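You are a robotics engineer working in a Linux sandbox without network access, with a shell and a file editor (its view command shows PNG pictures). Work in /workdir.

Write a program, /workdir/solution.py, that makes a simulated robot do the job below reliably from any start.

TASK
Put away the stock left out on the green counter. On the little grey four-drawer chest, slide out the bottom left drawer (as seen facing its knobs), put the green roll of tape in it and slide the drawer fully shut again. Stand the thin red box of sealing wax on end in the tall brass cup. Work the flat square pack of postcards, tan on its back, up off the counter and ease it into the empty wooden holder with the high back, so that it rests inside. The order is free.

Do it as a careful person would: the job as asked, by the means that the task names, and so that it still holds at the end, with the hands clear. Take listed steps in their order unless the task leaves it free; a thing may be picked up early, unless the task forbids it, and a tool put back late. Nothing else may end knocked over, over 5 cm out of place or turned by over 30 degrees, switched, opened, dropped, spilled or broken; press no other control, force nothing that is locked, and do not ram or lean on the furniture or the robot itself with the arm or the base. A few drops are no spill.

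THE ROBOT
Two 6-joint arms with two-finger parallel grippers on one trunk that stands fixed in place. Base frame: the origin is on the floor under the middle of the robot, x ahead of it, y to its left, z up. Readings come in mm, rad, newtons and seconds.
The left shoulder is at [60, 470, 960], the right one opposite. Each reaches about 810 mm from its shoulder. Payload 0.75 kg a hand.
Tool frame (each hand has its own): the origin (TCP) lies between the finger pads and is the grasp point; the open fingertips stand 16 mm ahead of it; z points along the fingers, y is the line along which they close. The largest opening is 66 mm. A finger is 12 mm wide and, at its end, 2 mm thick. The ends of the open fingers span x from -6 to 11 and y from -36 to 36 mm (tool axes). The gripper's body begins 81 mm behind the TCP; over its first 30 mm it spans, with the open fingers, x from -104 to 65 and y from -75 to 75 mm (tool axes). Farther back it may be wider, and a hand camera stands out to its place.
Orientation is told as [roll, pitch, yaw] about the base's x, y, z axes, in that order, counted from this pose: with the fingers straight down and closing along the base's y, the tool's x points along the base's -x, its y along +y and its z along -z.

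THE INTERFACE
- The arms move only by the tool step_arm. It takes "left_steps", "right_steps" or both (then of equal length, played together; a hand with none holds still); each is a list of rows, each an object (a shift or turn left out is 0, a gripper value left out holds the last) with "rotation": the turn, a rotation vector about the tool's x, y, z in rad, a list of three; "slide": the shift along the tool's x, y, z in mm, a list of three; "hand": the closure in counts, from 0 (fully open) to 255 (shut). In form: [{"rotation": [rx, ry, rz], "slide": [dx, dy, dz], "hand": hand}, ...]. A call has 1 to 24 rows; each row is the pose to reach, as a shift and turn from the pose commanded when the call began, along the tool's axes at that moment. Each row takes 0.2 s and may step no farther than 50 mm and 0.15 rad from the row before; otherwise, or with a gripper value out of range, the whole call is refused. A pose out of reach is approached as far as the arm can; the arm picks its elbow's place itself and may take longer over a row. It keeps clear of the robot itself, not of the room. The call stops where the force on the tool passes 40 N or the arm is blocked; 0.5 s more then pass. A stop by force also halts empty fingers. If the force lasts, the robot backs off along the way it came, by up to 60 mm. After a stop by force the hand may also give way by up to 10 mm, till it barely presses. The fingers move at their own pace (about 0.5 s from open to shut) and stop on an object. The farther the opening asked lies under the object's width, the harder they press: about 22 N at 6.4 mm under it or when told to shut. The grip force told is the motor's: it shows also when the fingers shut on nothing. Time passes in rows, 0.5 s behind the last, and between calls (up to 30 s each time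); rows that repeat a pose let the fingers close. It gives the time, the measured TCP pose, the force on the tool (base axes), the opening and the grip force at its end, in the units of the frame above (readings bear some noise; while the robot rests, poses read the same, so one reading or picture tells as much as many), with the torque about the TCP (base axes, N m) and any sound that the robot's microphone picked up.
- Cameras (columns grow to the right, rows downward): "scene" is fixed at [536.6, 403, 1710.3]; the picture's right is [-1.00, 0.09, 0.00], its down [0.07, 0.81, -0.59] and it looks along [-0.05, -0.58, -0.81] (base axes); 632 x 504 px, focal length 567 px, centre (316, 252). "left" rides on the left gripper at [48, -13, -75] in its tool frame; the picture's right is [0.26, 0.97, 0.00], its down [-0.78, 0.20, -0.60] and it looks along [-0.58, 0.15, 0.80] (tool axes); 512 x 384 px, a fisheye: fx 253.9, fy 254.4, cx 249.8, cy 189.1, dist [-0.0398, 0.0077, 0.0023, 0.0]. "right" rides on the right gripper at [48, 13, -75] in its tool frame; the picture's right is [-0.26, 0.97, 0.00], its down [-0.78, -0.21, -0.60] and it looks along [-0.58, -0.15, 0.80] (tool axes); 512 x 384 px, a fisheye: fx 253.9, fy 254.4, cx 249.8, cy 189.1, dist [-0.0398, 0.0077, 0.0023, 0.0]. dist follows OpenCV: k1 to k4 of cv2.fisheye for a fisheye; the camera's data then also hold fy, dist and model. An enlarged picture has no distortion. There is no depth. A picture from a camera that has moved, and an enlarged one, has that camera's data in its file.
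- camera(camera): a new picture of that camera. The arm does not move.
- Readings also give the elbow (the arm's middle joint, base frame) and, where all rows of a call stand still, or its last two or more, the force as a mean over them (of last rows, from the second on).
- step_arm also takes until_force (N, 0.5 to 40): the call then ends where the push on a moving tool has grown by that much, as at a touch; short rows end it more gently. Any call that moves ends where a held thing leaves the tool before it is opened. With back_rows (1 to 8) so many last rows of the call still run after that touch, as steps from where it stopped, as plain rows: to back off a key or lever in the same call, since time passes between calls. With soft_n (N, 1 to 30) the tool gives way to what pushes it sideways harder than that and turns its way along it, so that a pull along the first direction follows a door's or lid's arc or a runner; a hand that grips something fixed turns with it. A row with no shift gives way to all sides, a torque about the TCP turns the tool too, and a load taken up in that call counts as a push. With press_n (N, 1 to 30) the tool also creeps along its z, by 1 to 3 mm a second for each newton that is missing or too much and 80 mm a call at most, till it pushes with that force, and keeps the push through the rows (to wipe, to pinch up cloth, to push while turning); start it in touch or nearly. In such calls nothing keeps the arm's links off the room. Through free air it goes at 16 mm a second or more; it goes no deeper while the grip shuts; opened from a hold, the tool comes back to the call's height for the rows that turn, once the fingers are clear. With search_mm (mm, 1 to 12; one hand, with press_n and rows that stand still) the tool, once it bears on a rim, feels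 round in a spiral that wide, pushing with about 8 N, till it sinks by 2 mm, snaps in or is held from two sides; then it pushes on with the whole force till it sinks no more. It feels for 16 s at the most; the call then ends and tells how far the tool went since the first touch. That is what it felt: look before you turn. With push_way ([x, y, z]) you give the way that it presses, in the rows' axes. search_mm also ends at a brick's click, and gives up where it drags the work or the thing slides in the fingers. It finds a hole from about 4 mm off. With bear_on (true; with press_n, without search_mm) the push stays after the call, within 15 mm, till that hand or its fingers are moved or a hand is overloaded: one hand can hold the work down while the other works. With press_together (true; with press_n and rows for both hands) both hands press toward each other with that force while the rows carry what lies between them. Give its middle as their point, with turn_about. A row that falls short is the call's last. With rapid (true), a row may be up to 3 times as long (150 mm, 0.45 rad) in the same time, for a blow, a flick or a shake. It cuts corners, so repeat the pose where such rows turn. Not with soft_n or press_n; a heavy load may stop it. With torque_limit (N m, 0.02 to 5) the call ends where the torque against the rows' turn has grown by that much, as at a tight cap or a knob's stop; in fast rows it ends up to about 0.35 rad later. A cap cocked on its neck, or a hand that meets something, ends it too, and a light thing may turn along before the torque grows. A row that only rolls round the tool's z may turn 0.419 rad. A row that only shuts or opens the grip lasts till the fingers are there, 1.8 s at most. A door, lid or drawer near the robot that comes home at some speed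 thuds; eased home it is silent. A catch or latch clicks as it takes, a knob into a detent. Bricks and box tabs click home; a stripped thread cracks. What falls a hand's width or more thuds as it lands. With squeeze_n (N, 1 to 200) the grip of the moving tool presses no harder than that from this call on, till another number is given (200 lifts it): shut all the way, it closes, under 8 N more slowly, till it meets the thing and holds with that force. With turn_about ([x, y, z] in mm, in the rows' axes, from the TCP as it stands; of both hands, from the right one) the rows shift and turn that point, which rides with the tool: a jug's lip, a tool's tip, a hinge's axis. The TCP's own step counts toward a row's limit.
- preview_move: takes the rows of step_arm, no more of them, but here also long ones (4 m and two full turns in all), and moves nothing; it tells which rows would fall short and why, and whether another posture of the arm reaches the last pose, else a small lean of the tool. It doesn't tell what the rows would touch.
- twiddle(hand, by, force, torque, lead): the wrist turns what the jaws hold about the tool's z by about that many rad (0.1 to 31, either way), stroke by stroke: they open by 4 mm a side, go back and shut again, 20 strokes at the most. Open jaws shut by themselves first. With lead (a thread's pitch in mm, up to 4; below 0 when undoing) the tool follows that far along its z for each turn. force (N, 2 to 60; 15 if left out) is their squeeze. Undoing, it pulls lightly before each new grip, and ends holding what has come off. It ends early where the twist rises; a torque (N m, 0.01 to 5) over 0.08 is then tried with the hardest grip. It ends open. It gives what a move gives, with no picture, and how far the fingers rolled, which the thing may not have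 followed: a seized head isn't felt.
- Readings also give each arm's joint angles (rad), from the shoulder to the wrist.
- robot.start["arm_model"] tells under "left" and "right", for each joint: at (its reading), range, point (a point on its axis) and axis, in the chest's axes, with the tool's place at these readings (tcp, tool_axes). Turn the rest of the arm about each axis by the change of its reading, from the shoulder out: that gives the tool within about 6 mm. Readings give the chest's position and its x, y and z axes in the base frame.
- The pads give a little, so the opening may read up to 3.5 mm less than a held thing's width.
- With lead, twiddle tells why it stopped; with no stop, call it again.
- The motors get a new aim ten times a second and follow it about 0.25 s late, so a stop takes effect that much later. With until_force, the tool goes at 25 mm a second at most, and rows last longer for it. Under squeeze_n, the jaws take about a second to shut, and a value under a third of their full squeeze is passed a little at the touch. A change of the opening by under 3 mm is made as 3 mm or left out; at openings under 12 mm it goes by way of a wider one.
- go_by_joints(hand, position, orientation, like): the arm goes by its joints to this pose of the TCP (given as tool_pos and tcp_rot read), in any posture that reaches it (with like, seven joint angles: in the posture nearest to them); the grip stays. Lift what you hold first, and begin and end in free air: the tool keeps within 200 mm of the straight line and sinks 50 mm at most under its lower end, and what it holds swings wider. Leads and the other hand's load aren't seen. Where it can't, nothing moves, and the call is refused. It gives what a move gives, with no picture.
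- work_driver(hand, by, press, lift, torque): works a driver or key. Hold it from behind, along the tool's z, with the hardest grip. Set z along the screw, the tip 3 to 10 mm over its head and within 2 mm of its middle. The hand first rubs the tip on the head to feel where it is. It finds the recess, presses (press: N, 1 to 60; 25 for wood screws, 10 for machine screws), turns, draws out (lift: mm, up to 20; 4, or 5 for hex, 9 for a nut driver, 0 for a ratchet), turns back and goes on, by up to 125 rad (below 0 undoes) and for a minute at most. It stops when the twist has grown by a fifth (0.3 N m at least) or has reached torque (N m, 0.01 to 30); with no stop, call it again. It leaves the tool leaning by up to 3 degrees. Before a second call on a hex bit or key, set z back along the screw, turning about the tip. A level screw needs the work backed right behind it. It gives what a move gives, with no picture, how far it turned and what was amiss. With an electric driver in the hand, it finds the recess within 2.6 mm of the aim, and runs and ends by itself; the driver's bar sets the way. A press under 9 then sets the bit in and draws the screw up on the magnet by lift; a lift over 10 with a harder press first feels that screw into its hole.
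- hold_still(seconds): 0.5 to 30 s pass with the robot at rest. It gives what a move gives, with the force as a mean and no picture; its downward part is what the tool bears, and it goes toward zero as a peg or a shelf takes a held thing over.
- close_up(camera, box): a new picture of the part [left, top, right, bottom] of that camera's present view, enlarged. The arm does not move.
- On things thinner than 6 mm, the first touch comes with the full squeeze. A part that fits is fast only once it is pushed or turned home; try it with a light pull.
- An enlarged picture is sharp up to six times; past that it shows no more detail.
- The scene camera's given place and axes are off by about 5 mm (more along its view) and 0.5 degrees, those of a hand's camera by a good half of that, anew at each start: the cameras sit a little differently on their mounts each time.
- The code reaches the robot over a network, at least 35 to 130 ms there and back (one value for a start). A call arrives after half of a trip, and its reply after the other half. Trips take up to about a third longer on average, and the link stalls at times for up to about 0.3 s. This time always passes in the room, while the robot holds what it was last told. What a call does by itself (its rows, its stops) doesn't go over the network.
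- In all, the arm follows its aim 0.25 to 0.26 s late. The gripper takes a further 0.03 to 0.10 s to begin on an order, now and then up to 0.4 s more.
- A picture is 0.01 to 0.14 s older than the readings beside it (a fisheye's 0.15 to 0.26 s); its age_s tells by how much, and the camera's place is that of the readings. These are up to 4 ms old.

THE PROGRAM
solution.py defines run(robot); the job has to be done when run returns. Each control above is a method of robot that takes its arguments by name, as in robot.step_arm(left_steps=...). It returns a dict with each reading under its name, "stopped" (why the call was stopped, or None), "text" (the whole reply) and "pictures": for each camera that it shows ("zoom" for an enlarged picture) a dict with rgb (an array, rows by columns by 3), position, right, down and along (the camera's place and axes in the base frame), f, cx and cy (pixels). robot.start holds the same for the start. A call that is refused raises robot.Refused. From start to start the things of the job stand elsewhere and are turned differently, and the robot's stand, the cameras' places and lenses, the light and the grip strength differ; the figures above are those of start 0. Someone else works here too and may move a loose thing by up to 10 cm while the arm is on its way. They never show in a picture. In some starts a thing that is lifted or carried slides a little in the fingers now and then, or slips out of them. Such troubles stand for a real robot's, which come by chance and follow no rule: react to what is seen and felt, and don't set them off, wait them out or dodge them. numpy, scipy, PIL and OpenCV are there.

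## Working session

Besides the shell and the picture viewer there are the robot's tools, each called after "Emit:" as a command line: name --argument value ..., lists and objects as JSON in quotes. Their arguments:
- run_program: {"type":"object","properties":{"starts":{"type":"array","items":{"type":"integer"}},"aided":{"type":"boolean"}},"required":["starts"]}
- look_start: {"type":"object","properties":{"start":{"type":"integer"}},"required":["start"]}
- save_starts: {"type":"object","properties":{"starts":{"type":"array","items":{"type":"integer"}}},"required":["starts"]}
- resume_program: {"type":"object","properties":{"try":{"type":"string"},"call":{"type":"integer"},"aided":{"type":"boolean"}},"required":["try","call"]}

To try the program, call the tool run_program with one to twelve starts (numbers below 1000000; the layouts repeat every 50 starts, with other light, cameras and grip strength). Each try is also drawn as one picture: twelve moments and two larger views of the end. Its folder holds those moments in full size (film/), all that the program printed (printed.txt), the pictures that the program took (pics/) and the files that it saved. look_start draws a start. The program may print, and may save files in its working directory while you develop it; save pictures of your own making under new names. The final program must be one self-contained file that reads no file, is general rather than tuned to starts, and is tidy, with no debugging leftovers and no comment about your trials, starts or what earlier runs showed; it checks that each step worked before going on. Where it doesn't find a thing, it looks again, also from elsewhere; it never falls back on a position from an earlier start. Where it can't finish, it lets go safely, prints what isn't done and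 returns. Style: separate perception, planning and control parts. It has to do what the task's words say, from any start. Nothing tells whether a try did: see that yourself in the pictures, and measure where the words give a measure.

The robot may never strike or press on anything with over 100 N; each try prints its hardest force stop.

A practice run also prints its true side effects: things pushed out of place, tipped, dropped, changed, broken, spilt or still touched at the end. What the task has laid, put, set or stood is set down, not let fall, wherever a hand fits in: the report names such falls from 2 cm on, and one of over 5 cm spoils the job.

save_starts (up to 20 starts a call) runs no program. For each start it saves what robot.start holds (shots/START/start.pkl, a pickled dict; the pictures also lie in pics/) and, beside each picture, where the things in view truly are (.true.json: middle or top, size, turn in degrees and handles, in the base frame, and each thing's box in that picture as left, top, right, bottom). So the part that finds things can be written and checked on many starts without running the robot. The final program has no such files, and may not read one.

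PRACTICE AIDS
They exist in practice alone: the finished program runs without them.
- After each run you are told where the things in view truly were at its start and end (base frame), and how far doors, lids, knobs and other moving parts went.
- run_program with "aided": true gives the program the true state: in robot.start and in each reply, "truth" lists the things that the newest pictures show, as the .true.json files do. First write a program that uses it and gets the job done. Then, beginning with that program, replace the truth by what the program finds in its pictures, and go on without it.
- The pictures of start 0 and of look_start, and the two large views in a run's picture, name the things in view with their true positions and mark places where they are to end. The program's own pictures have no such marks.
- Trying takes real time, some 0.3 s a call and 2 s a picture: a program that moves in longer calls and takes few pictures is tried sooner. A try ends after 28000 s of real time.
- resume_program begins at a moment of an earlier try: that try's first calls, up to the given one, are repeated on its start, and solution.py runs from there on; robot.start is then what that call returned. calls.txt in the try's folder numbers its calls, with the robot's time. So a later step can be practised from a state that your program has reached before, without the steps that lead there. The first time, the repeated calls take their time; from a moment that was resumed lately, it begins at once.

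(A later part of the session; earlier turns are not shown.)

View /workdir/runs/029_start1105/film.png

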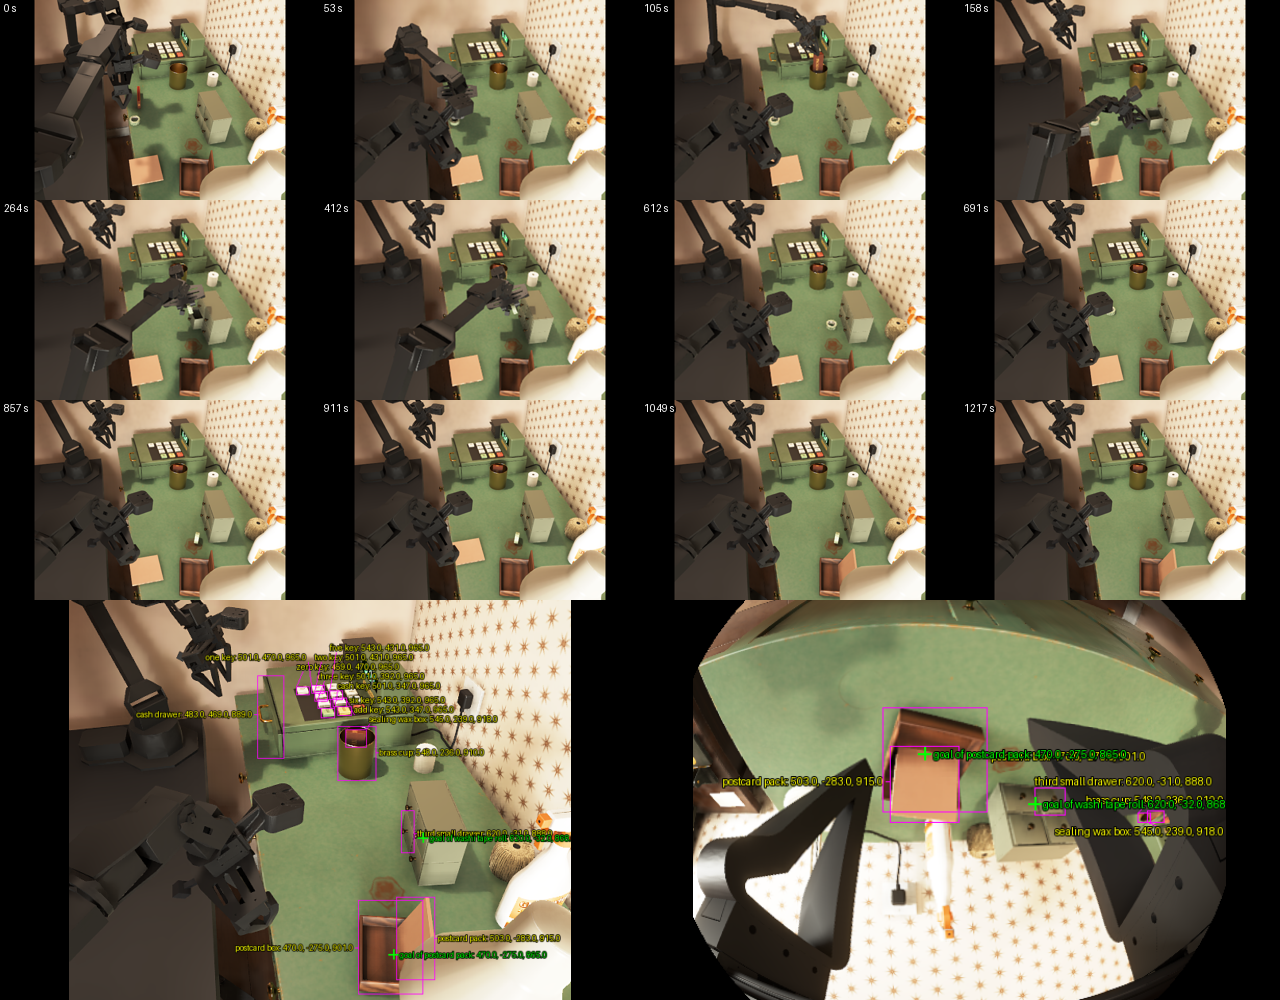

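```bash
cd /workdir; cut -c1-200 runs/029_start1105/out.txt | sed -n 460,640p | grep -v "^look.*take_in.*{}  $" | tail -110; cat dev/show.py | head -60
```

```text
PLAN take the pack: 106 [-90, -90, -5, 0, 32, 9, 9] 4.5s
== peel_pack right   (call 418)
== reach pack right  (call 418)
  r 421 rows 19 to [ 239.4 -166.6  887. ] err [-1.2 -0.2 -1.3] F [1. 0. 4.] gap 37.0 
  r 424 rows 4 to [ 256.8 -167.   876.8] err [-1.5  0.9 -0.7] F [-2. -4.  6.] gap 37.0 
  r 426 rows 4 to [ 268.4 -168.   870.3] err [ 0.7 -0.  -0.3] F [-2. -5.  6.] gap 37.0 
  r 428 rows 1 to [ 268.7 -168.5  870.6] err [-0.6  0.2  1.5] F [ 1.  6. -9.] gap 37.0 
  r 429 rows 1 to [ 268.7 -168.5  870.8] err [-0.5  1.2 -0.3] F [-1. -0. -2.] gap 37.0 
== shut 6 (call 429)
   gap 16.6
  r 431 rows 13 to [ 279.8 -168.4  918.4] err [ 1.2 -0.5  2. ] F [-1.  5. -9.] gap 6.6 touch
== shut (call 431)
   gap 5.8
  r 433 rows 4 to [ 279.8 -168.6  943.3] err [-1.4 -0.3  0.1] F [  2.  -0. -11.] gap 5.8 touch
look 136 call 435 locate ['right', 'scene'] 0.2s ('pack', 10, 0.59, '[-0.1 -0.  51.   1. ]')  
== set_in right  (call 435)
PLAN stand the pack in the holder: 110 [-90, 10, 12] 0.8s
  r 437 rows 27 to [ 502.5 -294.4 1067.3] err [-0.4  1.1  2.6] F [-24.  -7. -13.] gap 5.8 
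look 138 call 439 locate ['right', 'scene'] 0.3s ('pack', 10, 0.41, '[ 0.3  0.  50.6  1. ]')  
PLAN stand the pack in the holder: 115 [-90, 11, 12] 0.9s
  r 440 rows 1 to [ 503.4 -294.7 1064.4] err [-2.3  1.1 -0.7] F [-10.  -2.  -3.] gap 5.8 
look 140 call 442 locate ['right', 'scene'] 0.2s ('pack', 10, 0.4, '[ 0.1  0.1 50.7  1. ]')  
  r 443 rows 15 to [ 502.8 -293.9 1004.3] err [ 0.8 -1.6 -0.1] F [25.  8.  6.] gap 5.8 
look 142 call 445 locate ['right', 'scene'] 1.3s ('pack', 10, 0.27, '[ 0.3 -0.  51.5  1. ]')  
  r 446 rows 10 to [ 502.2 -293.4  965. ] err [-0.4  0.1  1.5] F [ 8.  0. 10.] gap 5.8 touch
== let_go right 21.252381970738604 (call 446)
  r 448 rows 6 to [ 510.7 -299.5  966.2] err [0.9 0.6 1.2] F [-21.  -5.  -5.] gap 21.6 touch
== confirm right pack (call 448)
  r 449 rows 9 to [ 489.2 -298.9 1012.1] err [ 0.8 -0.6 -2.9] F [19.  5.  1.] gap 21.6 touch
look 143 call 451 take_in ['right', 'scene'] 9.2s {'pack': 0.33}  
== clear_hands (call 451)
PLAN rest the arm: 160 [260, 290, 1100] 0.0s
  r 452 rows 21 to [ 260.3 -289.8 1098.9] err [-2.4 -1.6 -1.6] F [8. 7. 5.] gap 21.6 
== survey (call 453)
look 144 call 456 take_in ['scene', 'left', 'right'] 6.4s {'chest': 0.84, 'holder': 0.42, 'cup': 0.76, 'tape': 1.02}  
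== stow_wax (call 456)
== stow_tape (call 456)
== find tape (call 456)
look 145 call 460 take_in ['scene', 'scene', 'left', 'right'] 4.8s {'tape': 1.47}  
== slide_drawer 50.0 (call 460)
== with_room tape  (call 460)
PLAN take the knob: 116 ['right', 0, 33, 0] 0.7s
== reach drawer right (call 460)
  r 463 rows 24 to [518.6 -21.5 935.1] err [-0.1 -1.3 -1.7] F [-13. -19.   1.] gap 36.6 
  r 466 rows 7 to [550.8 -26.6 915.3] err [ 1.2 -0.7  1. ] F [-16. -21.   2.] gap 36.6 
  r 468 rows 6 to [568.7 -28.2 903.4] err [-0.7  1.4  0.1] F [-18. -23.   2.] gap 36.6 
  r 469 rows 1 to [568.7 -28.2 903.4] err [-0.2  0.5 -0.4] F [ 4.  5. -2.] gap 36.6 
  r 471 rows 1 to [569.  -28.8 903.9] err [-1.2 -0.4 -3.6] F [20. 27. -5.] gap 36.6 
  r 472 rows 1 to [568.9 -28.8 903.8] err [-0.4 -0.1 -1.2] F [ 8.  6. -2.] gap 36.6 
== shut 10 (call 472)
   gap 11.0
  r 474 rows 16 to [519.8 -21.2 904. ] err [-0.2 -0.8 -3.6] F [15. 20. -4.] gap 11.0 touch
== leave_knob right right (call 474)
  r 476 rows 5 to [480.8 -15.9 926.1] err [-1.6 -1.1 -1.1] F [12. 21. -5.] gap 36.0 touch
look 150 call 478 locate ['right', 'scene'] 0.2s ('drawer', 8, 0.56, '[-84.2  38.   -0.1   1. ]')  
== with_room tape  (call 478)
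PLAN rest the arm: 160 [260, 290, 1100] 0.0s
  r 480 rows 23 to [ 261.2 -289.3 1100.6] err [-0.3 -1.5 -0.4] F [6. 9. 5.] gap 36.0 
PLAN take the tape: 116 ['right', 1, 55] 0.3s
== pick tape right (call 481)
== reach tape right (call 481)
  r 483 rows 16 to [ 506.5 -167.   953.3] err [-0.6  1.4 -2.5] F [-14.  -7.   1.] gap 39.8 
  r 486 rows 6 to [ 515.7 -147.6  921.5] err [-2.  -0.4 -1.4] F [-14.  -9.   2.] gap 39.8 
  r 488 rows 6 to [ 521.6 -137.5  903.2] err [-0.5 -0.5 -1. ] F [-13.  -8.   2.] gap 39.8 
  r 490 rows 1 to [ 521.5 -137.6  903.8] err [1.  1.7 0.2] F [16.  9. -5.] gap 39.8 
  r 491 rows 1 to [ 521.6 -137.5  903.7] err [-2.5  0.9 -0.6] F [-10.  -4.  -3.] gap 39.8 
  r 492 rows 1 to [ 521.6 -137.6  903.7] err [0.8 0.3 0.9] F [8. 5. 1.] gap 39.8 
== shut 200 (call 492)
   gap 14.2
  r 494 rows 6 to [ 522.8 -137.7  939.2] err [ 1.  -1.5 -1. ] F [ 1.  1. -9.] gap 14.2 touch
look 155 call 496 locate ['right', 'scene'] 0.9s ('tape', 10, 0.2, '[ 3.5  0.2 24.5  1. ]')  
== set_in right  (call 496)
PLAN put the tape into the drawer: 10 [-45, 30, -7, 40, 54, 1, 2, 61] 9.3s
  r 497 rows 11 to [539.9 -36.9 976.5] err [ 0.8 -2.  -1. ] F [-18. -18.  -4.] gap 14.2 
look 157 call 499 locate ['right', 'scene'] 0.1s ('tape', 10, 0.41, '[ 4.1  0.1 25.6  1. ]')  
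PLAN put the tape into the drawer: 11 [-45, 29, -4, 42, 52, 6, -21, 54] 8.9s
  r 500 rows 1 to [537.6 -26.2 976. ] err [-0.2 -0.2 -1.3] F [10. 10.  4.] gap 14.2 
look 159 call 502 locate ['right', 'scene'] 0.1s ('tape', 10, 0.37, '[ 4.1  0.3 25.2  1. ]')  
  r 503 rows 4 to [546.4 -31.7 963.6] err [ 0.3  0.2 -2.2] F [3. 3. 7.] gap 14.2 
  r 504 rows 1 to [546.4 -31.7 963.6] err [ 0.  -1.5 -4.4] F [14. 12. -4.] gap 14.2 
  r 505 rows 1 to [546.4 -31.7 963.6] err [0.2 0.  0.6] F [ 1. -1. -8.] gap 14.2 
look 161 call 507 locate ['right', 'scene'] 0.2s ('tape', 10, 0.39, '[ 5.1 -0.1 26.3  1. ]')  
  r 508 rows 9 to [563.6 -41.8 934.9] err [-2.4 -0.  -1.6] F [4. 4. 6.] gap 14.2 touch
== let_go right 20.2 (call 508)
== confirm right tape (call 509)
  r 510 rows 9 to [541.3 -62.5 973.8] err [-1.   0.6  1.5] F [16. 14. -2.] gap 20.6 touch
look 162 call 512 take_in ['right', 'scene'] 5.3s {'tape': 0.31}  
== shut_drawer (call 512)
== slide_drawer 0 (call 512)
== with_room tape  (call 512)
PLAN rest the arm: 160 [260, 290, 1100] 0.0s
  r 513 rows 20 to [ 259.4 -289.1 1101.4] err [-0.7 -2.   2.3] F [ 6. 11.  7.] gap 20.6 
PLAN take the knob: 116 ['right', 1, 33, 0] 0.7s
== reach drawer right (call 514)
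  r 517 rows 23 to [474.2 -15.6 936.5] err [-1.6 -3.1 -0.2] F [-10. -17.   2.] gap 36.6 
  r 520 rows 7 to [505.  -20.3 915. ] err [-0.4 -0.  -1.3] F [-12. -17.   3.] gap 36.6 
  r 522 rows 6 to [522.4 -22.  902.8] err [-1.4 -0.1 -0.7] F [-13. -19.   3.] gap 36.6 
  r 523 rows 1 to [522.5 -22.1 902.8] err [0.8 0.9 2. ] F [ 5.  9. -2.] gap 36.6 
  r 524 rows 1 to [522.5 -22.  902.9] err [-0.5  0.2 -1.6] F [ 2.  6. -2.] gap 36.6 
  r 525 rows 1 to [522.5 -22.  902.9] err [0.4 0.2 0.3] F [ 0.  0. -2.] gap 36.6 
  r 527 rows 1 to [522.4 -22.1 903.5] err [ 0.  -1.7 -3.4] F [11. 16. -3.] gap 36.6 
  r 528 rows 1 to [522.3 -22.1 903.4] err [ 0.3 -0.4 -0.8] F [ 6. 10. -2.] gap 36.6 
  r 529 rows 19 to [577.3 -29.5 903.4] err [-4.4  4.3 -3.1] F [-13. -12.   4.] gap 36.6 touch
== leave_knob right right (call 529)
  r 531 rows 5 to [535.8 -20.8 926. ] err [-0.3 -0.2  2.2] F [17. 23. -5.] gap 36.6 touch
look 167 call 533 locate ['right', 'scene'] 0.6s ('drawer', 8, 0.3, '[-35.6  38.    0.    1. ]')  
== stow_pack (call 533)
== clear_hands (call 533)
PLAN rest the arm: 160 [260, 290, 1100] 0.0s
  r 535 rows 25 to [ 259.6 -291.1 1100.6] err [-1.4 -0.5  0.2] F [9. 9. 7.] gap 36.6 
"""show.py RUN out.png cols scale look[:k]... [raw] : overlays of logged looks"""
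from dv import *
def load(run):
    L=pickle.load(open(f'/workdir/runs/{run}/log.pkl','rb'))
    for e in L:
        for k in ('before','after'):
            if k in e: b=Belief.__new__(Belief); b.__dict__=e[k]; e[k]=b
    return L
def looks(run): return [e for e in load(run) if e['kind']=='look']
if __name__=='__main__':
    run,out,cols,sc=sys.argv[1:5]; sc=float(sc); LL=looks(run); ims=[];lab=[]
    a=sys.argv[5:]; raw='raw' in a; when='before' if 'before' in a else 'after'
    for w in [x for x in a if x[0].isdigit()]:
        i,_,k=w.partition(':'); e=LL[int(i)]
        for j,(cam,pic) in enumerate(e['pics']):
            if k and int(k)!=j: continue
            v=View(cam,pic,e[when]); s2=sc*512/v.rgb.shape[1]
            ims.append(cv2.resize(v.rgb,None,fx=s2,fy=s2,interpolation=cv2.INTER_CUBIC) if raw else draw(e[when],v,s2)); lab.append(f'{i}:{j} {cam}')
    save(out,mont(ims,int(cols),lab))
```

```bash
cd /workdir/dev; ./py show.py 029_start1105 /tmp/a.png 3 1 32 46 48 50 52 66 68 79 81 114 116 2>&1 | tail -3
```

```text
(no output)
```

View /tmp/a.png

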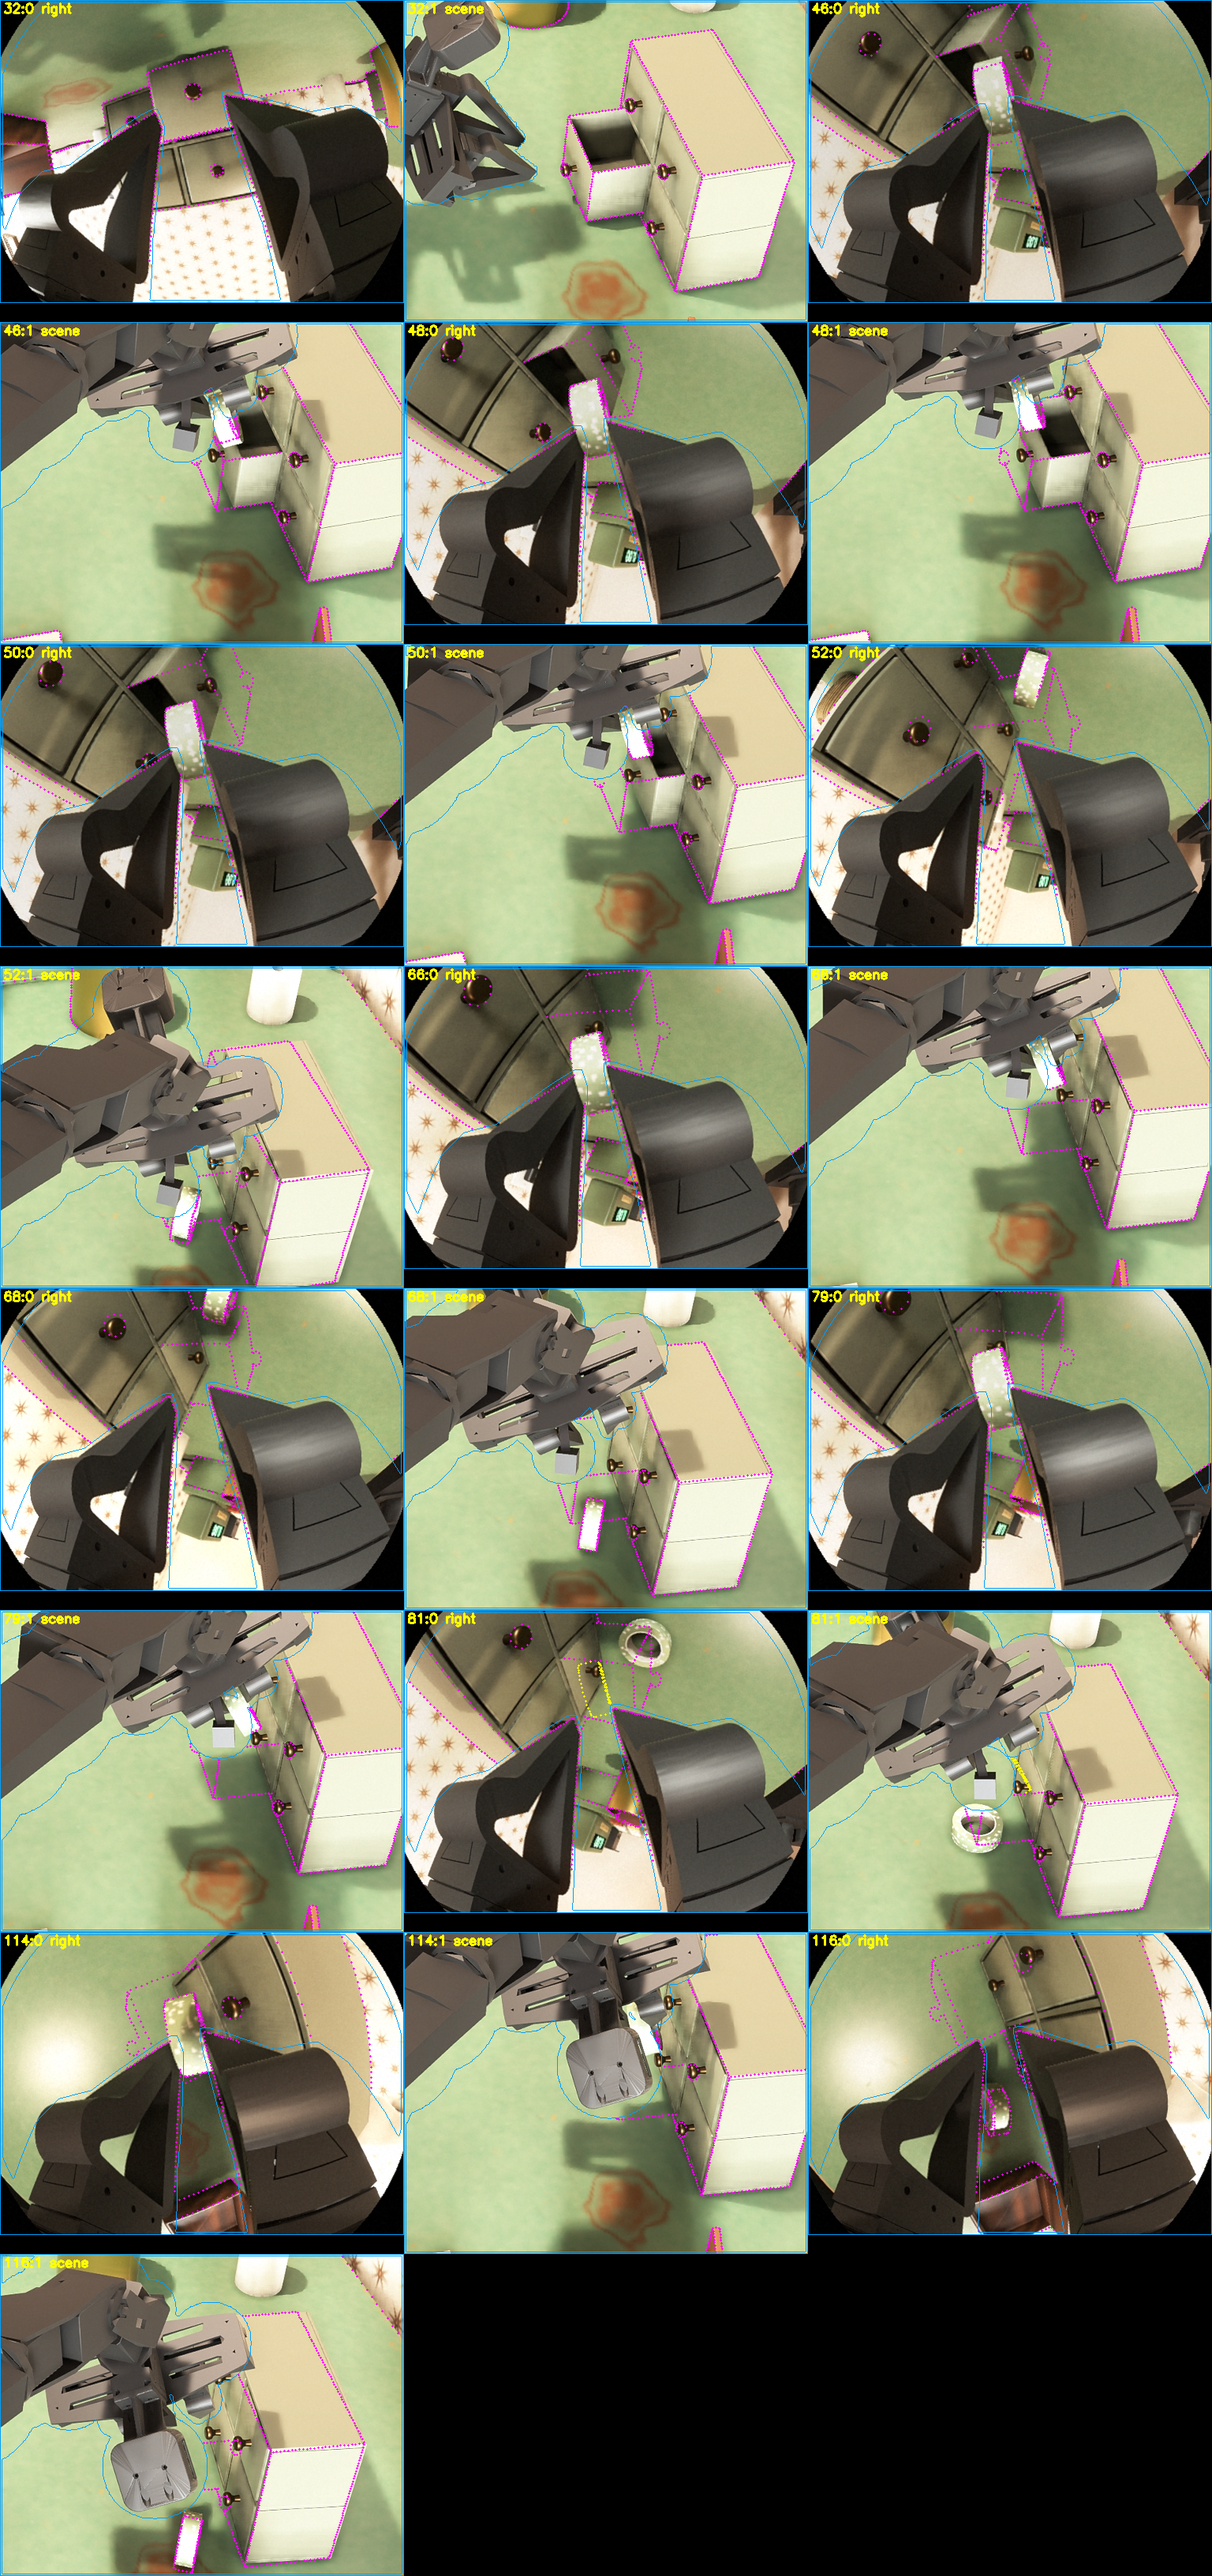

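```bash
cd /workdir/dev; ./py show.py 029_start1105 /tmp/a.png 3 1 33:1 37:1 39 41 42 43 44 46:0 2>&1 | tail -3; grep -n "def " parts/p8*.py
```

```text
23:    def __init__(self, robot):
30:    def work(self, chores):
38:    def attempt(self, chore):
50:    def recover(self, keep_hold):
67:    def survey(self):
71:    def stow_wax(self):
77:    def stow_tape(self):
83:    def stow_pack(self):
89:    def shut_drawer(self):
92:    def clear_hands(self):
100:    def slide_drawer(self, extension):
121:    def leave_knob(self, hand, grasp):
133:    def hand_over(self, giver):
146:    def peel_pack(self, grasp, lifted, grip):
160:    def shove(self, name, shove):
178:    def with_room(self, name, plan):
189:    def make_handy(self, name):
202:    def pick(self, name, grasp):
208:    def take(self, name, grasp):
215:    def reach(self, name, grasp, stops=(STAND_OFF, 22)):
227:    def set_in(self, hand, plan):
250:    def put_down(self, hand):
259:    def let_go(self, hand, gap):
264:    def withdraw(self, hand):
267:    def rest(self):
277:    def holding(self, name):
280:    def awaits(self, name):
286:    def find(self, name):
305:    def look_closely(self, name, point):
312:    def confirm(self, hand, name):
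322:    def give_up(self, name):
329:    def insist(self, name, planned):
335:    def grip(self, hand, grasp, force=200):
340:    def check_load(self, hand, closely=None):
351:def run(robot):
```

View /tmp/a.png

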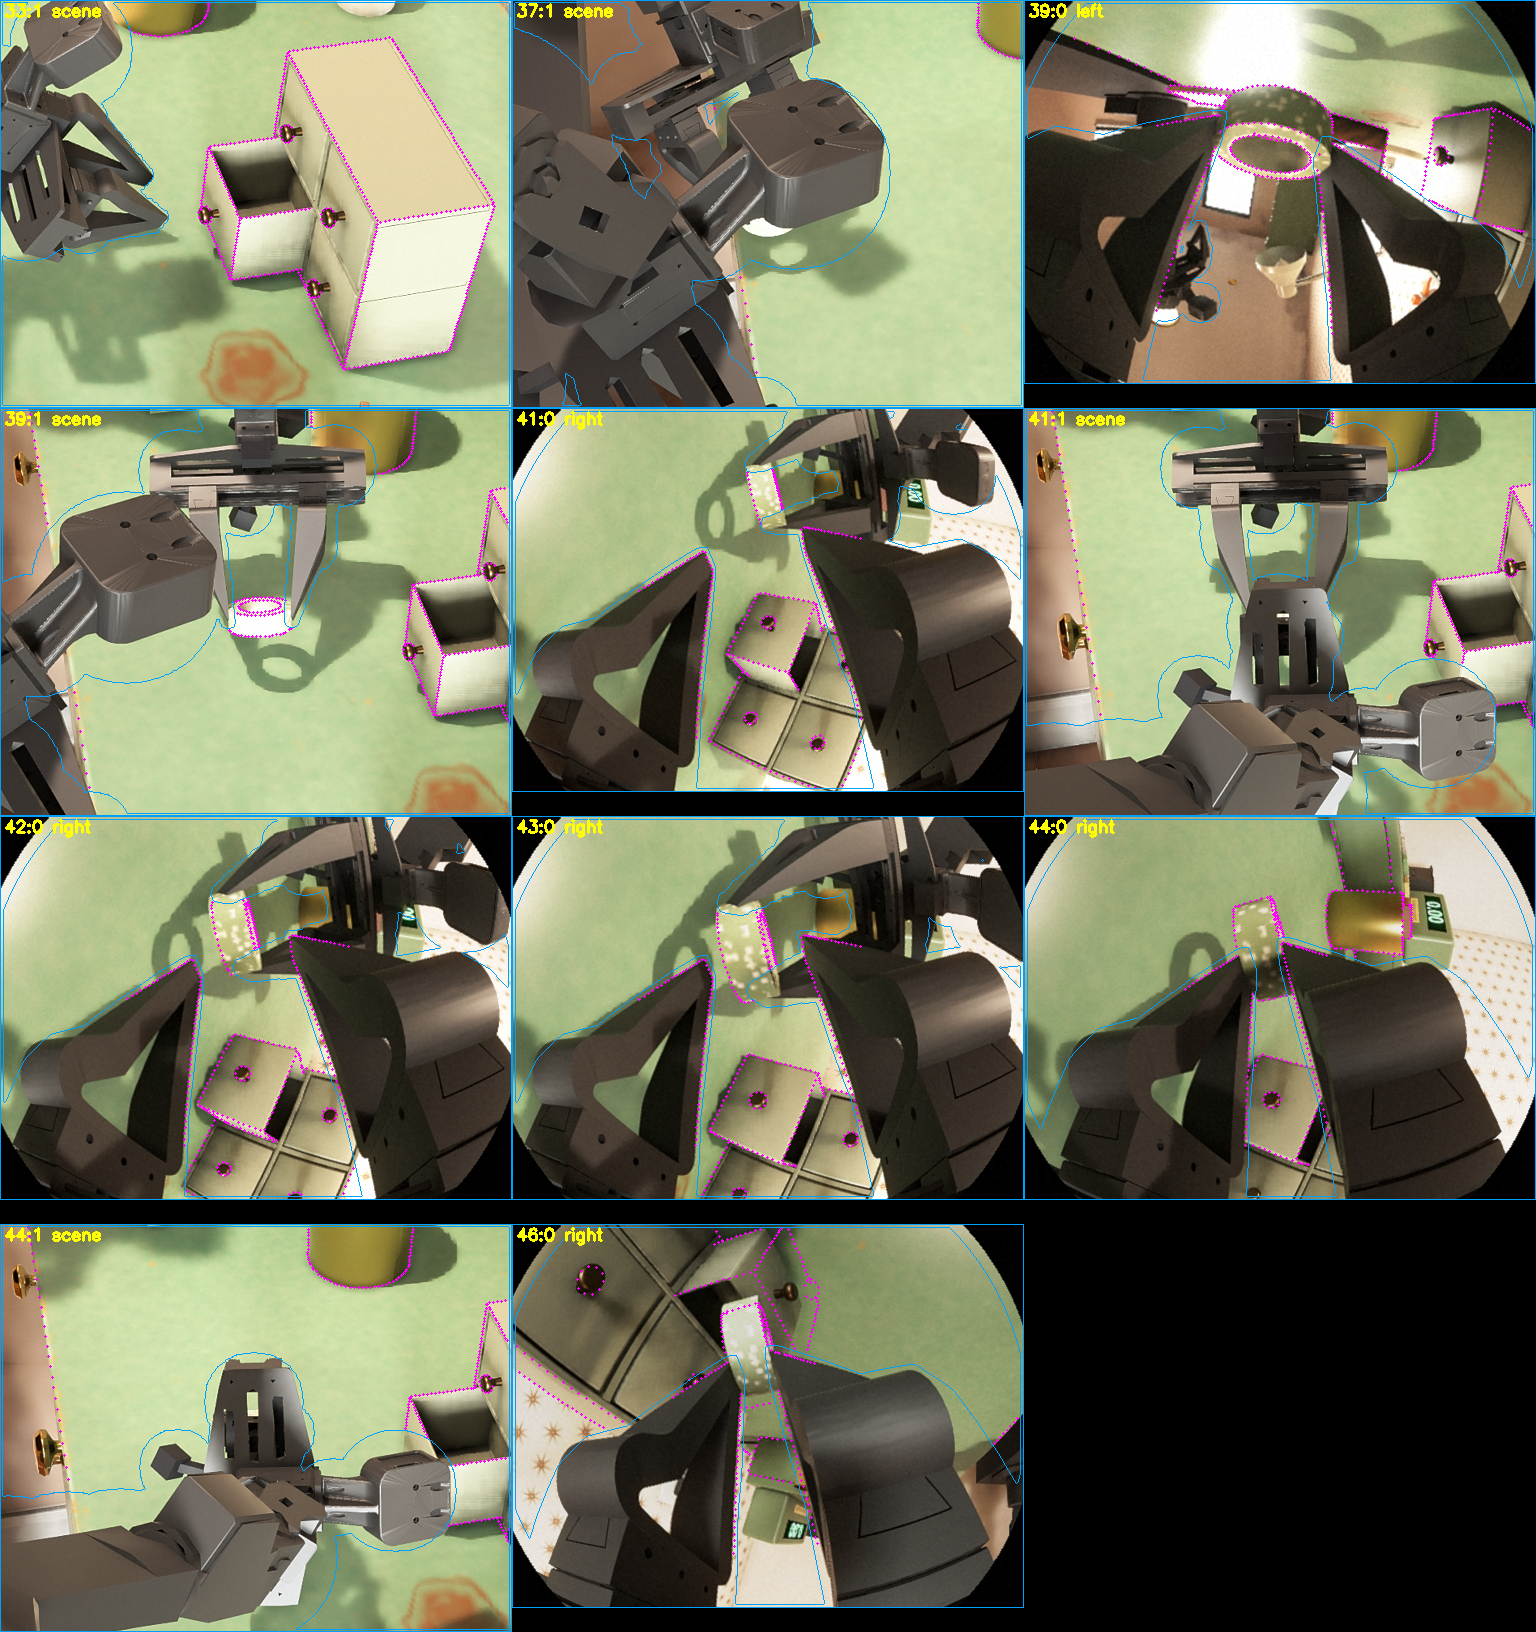

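```bash
cd /workdir/dev; cat parts/p8*.py
```

```text
# ======================================================================================================
# The job
# ======================================================================================================

ATTEMPTS, ROUNDS = 4, 2
GOOD_MERIT = 92
NUDGED = np.array([1.5, 1.5, 0, 0, 0, 0.015])
IN_FINGERS = np.array([2, 0.5, 2, 0.015, 0.05, 0.015])
SLID_IN_FINGERS = np.array([6, 0.7, 6, 0.02, 0.12, 0.02])
ON_RUNNERS = np.array([3, 0.3, 0.3, 0.002, 0.002, 0.002])
# The plans, best first, by which each thing can be moved on the counter; they give a grasp or a shove.
WAYS_TO_MOVE = {
    "wax": [plan_wax_lift, functools.partial(plan_drag, name="wax")],
    "tape": [functools.partial(plan_tape_grasp, any_arm=True), functools.partial(plan_drag, name="tape")],
    "pack": [functools.partial(plan_drag, name="pack")],
    "cup": [plan_cup_push],
}


class Job:
    """The chores. Each goes by the present state of things, so it can be taken up again after a setback."""

    def __init__(self, robot):
        self.robot, self.belief = robot, Belief(robot.start)
        self.eyes = Eyes(robot, self.belief)
        self.eyes.first_look()
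        self.hands = {side: Hand(robot, self.belief, side) for side in ARMS}
        self.shoved = set()

    def work(self, chores):
        """Does the chores, going over them again if need be, and gives the names of those that are left."""
        for _ in range(ROUNDS):
            left = [name for name, chore in chores.items() if not self.attempt(chore)]
            if not left:
                break
        return left

    def attempt(self, chore):
        for count in range(ATTEMPTS):
            try:
                chore()
                return True
            except (Setback, self.robot.Refused) as setback:
                print(f"Setback: {setback}.")
                self.recover(keep_hold=count % 2 == 0 and not isinstance(setback, (NoRoom, NotFound)))
                if isinstance(setback, NotFound):
                    break
        return False

    def recover(self, keep_hold):
        """Notes what was lost, gets the hands clear and, unless told to keep it, lays down what they hold."""
        for side, hand in self.hands.items():
            with contextlib.suppress(Setback, self.robot.Refused):
                if self.belief.held(side) and hand.gap < EMPTY_GAP:
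                    self.give_up(self.belief.held(side))
                if hand.gripping and not self.belief.held(side):
                    hand.open(hand.gap + 14)
                if not hand.resting:
                    self.withdraw(hand)
        for side, hand in self.hands.items():
            with contextlib.suppress(Setback, self.robot.Refused):
                if self.belief.held(side) and not keep_hold:
                    self.put_down(hand)

    # ---- Chores

    def survey(self):
        self.rest()
        self.eyes.look("scene", *ARMS, watch=[name for name in COLOURS if not self.belief.parent(name)])

    def stow_wax(self):
        if self.awaits("wax"):
            self.find("cup")
            hand = self.holding("wax") or self.pick("wax", self.with_room("wax", plan_wax_grasp))
            self.set_in(hand, plan_wax_setting)

    def stow_tape(self):
        if self.awaits("tape"):
            self.slide_drawer(DRAWER_TRAVEL)
            hand = self.holding("tape") or self.pick("tape", self.with_room("tape", plan_tape_grasp))
            self.set_in(self.hand_over(hand) if hand.gap > TAPE_OUTER + TAPE_HALF else hand, plan_posting)

    def stow_pack(self):
        if self.awaits("pack"):
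            self.find("holder")
            hand = self.holding("pack") or self.peel_pack(*self.with_room("pack", plan_pack_grasp))
            self.set_in(hand, plan_pack_setting)

    def shut_drawer(self):
        self.slide_drawer(0)

    def clear_hands(self):
        for side, hand in self.hands.items():
            if self.belief.held(side):
                self.put_down(hand)
        self.rest()

    # ---- Skills

    def slide_drawer(self, extension):
        belief = self.belief
        if "drawer" not in belief.ties:
            self.find("chest")
            belief.put("drawer", DRAWER_SHUT, 0.2 * ON_RUNNERS, "chest")
        if drawer_is_at(belief, extension):
            return
        if extension and before_drawer(belief, "tape", DRAWER_TRAVEL + 35, 60):
            self.make_handy("tape")
        in_the_way = "cup" if before_drawer(belief, "cup", 220, 125) and "cup" not in self.shoved else "tape"
        grasp, end = self.with_room(in_the_way, lambda belief, least=0: plan_drawer_slide(belief, extension, least))
        hand = self.reach("drawer", grasp)
        if extension:
            self.grip(hand, grasp, force=10)
        try:
            hand.move(belief["chest"] @ end, step=3, within=None)
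        finally:
            self.leave_knob(hand, grasp)
        if not drawer_is_at(belief, extension):
            raise Setback("the drawer has not slid all the way")

    def leave_knob(self, hand, grasp):
        """Lets go of the knob and sees how far the drawer is out."""
        belief = self.belief
        felt = drawer_extension(belief, hand.tool @ inverse(grasp.grip))
        poses = drawer_at([np.clip(felt, 0, DRAWER_TRAVEL), *np.linspace(0, DRAWER_TRAVEL, 7)])
        belief.put("drawer", poses[0], ON_RUNNERS, "chest")
        belief.loosen("chest", NUDGED)
        hand.open(KNOB_GAP)
        hand.move(backed(hand.tool, 45), step=10, within=None)
        views = self.eyes.look(hand.side, "close-up", closely=middle_of(belief, "drawer"))
        self.eyes.locate(views, "drawer", [Place(where, ON_RUNNERS, "chest") for where in poses])

    def hand_over(self, giver):
        """Passes the tape to the other hand, which takes it by its faces and so fits into the drawer with it."""
        self.rest()
        showing, grasp = plan_handover(self.belief, giver.side)
        giver.travel(showing)
        self.check_load(giver)
        taker = self.take("tape", grasp)
        giver.open()
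        giver.move(backed(giver.tool, 50), step=12, within=None)
        self.rest()
        self.check_load(taker)
        return taker

    def peel_pack(self, grasp, lifted, grip):
        """Hooks a finger under the pack's overhang, tips the pack up on its far edge and takes it by its faces."""
        hand = self.reach("pack", grasp, (35, 14))
        pack = self.belief["pack"]
        self.eyes.tumbled.add("pack")
        hand.shut(6)
        self.belief.put("pack", inverse(grip), SLID_IN_FINGERS, hand.side)
        with contextlib.suppress(Slipped):
            hand.move(pack @ lifted, step=4, within=None)
        hand.shut()
        hand.move(raised(pack @ lifted, 25), within=None)
        self.check_load(hand)
        return hand

    def shove(self, name, shove):
        """Moves a thing along the counter with the fingertips."""
        belief, hand, planned = self.belief, self.hands[shove.side], self.belief[name]
        clear, near, touching, *moving, leaving = shove.tools
        hand.open(shove.gap)
        hand.travel(clear)
        for tool, within in ((near, 2), (touching, None)):
            self.eyes.look(hand.side)
            self.insist(name, planned)
            hand.move(tool, step=3, within=within)
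        self.shoved.add(name)
        try:
            hand.move(*moving, step=4, within=None)
        finally:
            belief.put(name, moving[-1] @ inverse(touching) @ planned)
            belief.missing.add(name)
        hand.move(leaving, within=None)

    def with_room(self, name, plan):
        """The plan's outcome; where it finds no good way, the named thing is first moved to a handier place."""
        self.rest()
        try:
            return plan(self.belief, GOOD_MERIT)
        except NoRoom:
            if self.belief.knows(name) and not self.belief.parent(name):
                self.make_handy(name)
        self.rest()
        return plan(self.belief)

    def make_handy(self, name):
        """Moves a thing to a better place on the counter, if there is room for that."""
        for plan in WAYS_TO_MOVE[name]:
            try:
                way = plan(self.belief)
            except NoRoom:
                continue
            if isinstance(way, Shove):
                self.shove(name, way)
            else:
                self.put_down(self.pick(name, way))
            return self.find(name)

    def pick(self, name, grasp):
        hand = self.take(name, grasp)
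        hand.move(raised(hand.tool, 35), within=None)
        self.check_load(hand)
        return hand

    def take(self, name, grasp):
        hand = self.reach(name, grasp)
        self.grip(hand, grasp)
        self.belief.put(name, inverse(grasp.grip), IN_FINGERS, hand.side)
        self.eyes.tumbled.add(name)
        return hand

    def reach(self, name, grasp, stops=(STAND_OFF, 22)):
        """Brings the open fingers round a thing in stages, looking at it after each."""
        belief, hand = self.belief, self.hands[grasp.side]
        planned = belief[name]
        hand.open(grasp.gap)
        hand.travel(backed(planned @ grasp.grip, stops[0]))
        for back in (*stops[1:], 0, 0):
            self.eyes.look(hand.side, *["close-up"] * (back == stops[1]), closely=planned[:3, 3])
            self.insist(name, planned)
            hand.move(backed(belief[name] @ grasp.grip, back), step=6 if back else 4, within=4 if back else 1.5)
        return hand

    def set_in(self, hand, plan):
        """Brings a held thing into its container in stages, looking before each, and leaves it there."""
        belief, name = self.belief, self.belief.held(hand.side)
        container = HOMES[name][0]
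        self.rest()
        planned = belief[container]
        hand.travel(planned @ plan(belief, hand.side).tools[0])
        self.check_load(hand, planned[:3, 3])
        self.insist(container, planned)
        setting, hold = plan(belief, hand.side), belief.within_parent(name)
        hand.travel(belief[container] @ setting.tools[0])
        for count, tool in enumerate(setting.tools[1:], 2):
            self.check_load(hand, planned[:3, 3])
            self.insist(container, planned)
            slide = inverse(belief.within_parent(name)) @ hold
            if SHAPES[name].distance(carry(slide, SHAPES[name].skin)).max() > 7:
                raise Setback(f"the {name} has slid in the fingers")
            hand.move(belief[container] @ tool, step=4, within=2 if count < len(setting.tools) else None)
        self.let_go(hand, setting.gap)
        if setting.afterwards:
            hand.move(*belief[container] @ np.array(setting.afterwards), step=3, within=None)
        self.confirm(hand, name)

    def put_down(self, hand):
        tool = plan_put_down(self.belief, hand.side)
        hand.travel(raised(tool, 40))
        self.check_load(hand)
        hand.move(raised(tool, 10))
        hand.move(tool, step=3, within=None)
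        self.let_go(hand, hand.gap + 12)
        self.withdraw(hand)

    def let_go(self, hand, gap):
        name = self.belief.held(hand.side)
        self.belief.put(name, self.belief[name], LET_GO)
        hand.open(gap, rows=4)

    def withdraw(self, hand):
        hand.move(plan_way_out(self.belief, hand.side), within=None)

    def rest(self):
        """Takes the empty hands out of the way."""
        for side, hand in self.hands.items():
            if not hand.resting and not self.belief.held(side):
                hand.travel(plan_rest(self.belief, side))
                hand.open()
                hand.resting = True

    # ---- Looking and checking

    def holding(self, name):
        return self.hands.get(self.belief.parent(name))

    def awaits(self, name):
        """Whether a thing is still to be put away; if so, it is held or has just been seen."""
        if not self.belief.parent(name):
            self.find(name)
        return self.belief.parent(name) != HOMES[name][0]

    def find(self, name):
        """Makes sure where a thing is: by a look over the counter, else closely, else by a search from elsewhere."""
        belief = self.belief
        spots = search_spots(belief, name)
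        self.rest()
        evidence = self.eyes.look_for(name, "scene", "close-up", *ARMS, closely=spots[0])
        if evidence > (GOOD_EVIDENCE if belief.parent(name) else AMPLE_EVIDENCE):
            return
        for spot in spots:
            if not belief.knows(name):
                evidence = self.look_closely(name, spot)
            if belief.knows(name):
                closer = self.look_closely(name, middle_of(belief, name))
                if closer > 0 and closer + max(evidence, 0) / 2 > (ENOUGH_EVIDENCE if belief.parent(name) else GOOD_EVIDENCE):
                    return
            if name in belief.ties:
                self.give_up(name)
        raise NotFound(f"the {name} is not to be seen")

    def look_closely(self, name, point):
        side, tool = plan_lookout(self.belief, point)
        if not self.hands[OTHER[side]].resting:
            self.rest()
        self.hands[side].travel(tool)
        return self.eyes.look_for(name, side, "close-up", closely=point)

    def confirm(self, hand, name):
        """Withdraws the hand that has let go of a thing, and makes sure that the thing is in its place."""
        belief, container = self.belief, HOMES[name][0]
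        self.withdraw(hand)
        belief.put(name, inverse(belief[container]) @ belief[name], LET_GO, container)
        if self.eyes.look_for(name, hand.side, "close-up", closely=middle_of(belief, name)) < GOOD_EVIDENCE:
            self.find(name)
        if belief.parent(name) != container:
            raise Setback(f"the {name} is not in the {container}")

    def give_up(self, name):
        """Notes that a thing is no longer known to be where it was; from a hand or a container it may have fallen."""
        belief = self.belief
        if belief.parent(name):
            belief.put(name, shift(*belief[name][:2, 3], COUNTER_TOP) @ POSTURES[name][0][0])
        belief.missing.add(name)

    def insist(self, name, planned):
        """Breaks off an approach if a thing is no longer where it was when the approach was planned."""
        distance, angle = apart(planned, self.belief[name])
        if not self.belief.knows(name) or distance > 15 or angle > 0.15:
            raise Setback(f"the {name} has moved")

    def grip(self, hand, grasp, force=200):
        if abs(hand.shut(force) - grasp.width + 1) > 4.5:
            hand.open(grasp.gap)
            raise Setback("the fingers did not meet what they should")

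    def check_load(self, hand, closely=None):
        """Sees how a held thing sits in the fingers."""
        belief, name = self.belief, self.belief.held(hand.side)
        held = belief.within_parent(name)
        belief.loosen(name, 0.5 * IN_FINGERS)
        views = self.eyes.look(hand.side, "close-up", closely=belief[name][:3, 3] if closely is None else closely)
        swung = inverse(pinch(8)) @ spin(1, [0, -15, 15, -30, 30, -50, 50, -70, 70]) @ pinch(8) @ held
        self.eyes.locate(views, name, [Place(held, IN_FINGERS, hand.side),
                                       *(Place(where, SLID_IN_FINGERS, hand.side) for where in swung)])


def run(robot):
    job = Job(robot)
    chores = {"a look over the counter": job.survey, "the wax in the cup": job.stow_wax,
              "the tape in the drawer": job.stow_tape, "the drawer shut": job.shut_drawer,
              "the postcards in the holder": job.stow_pack, "the hands clear": job.clear_hands}
    for name in job.work(chores):
        print(f"Not done: {name}.")
```

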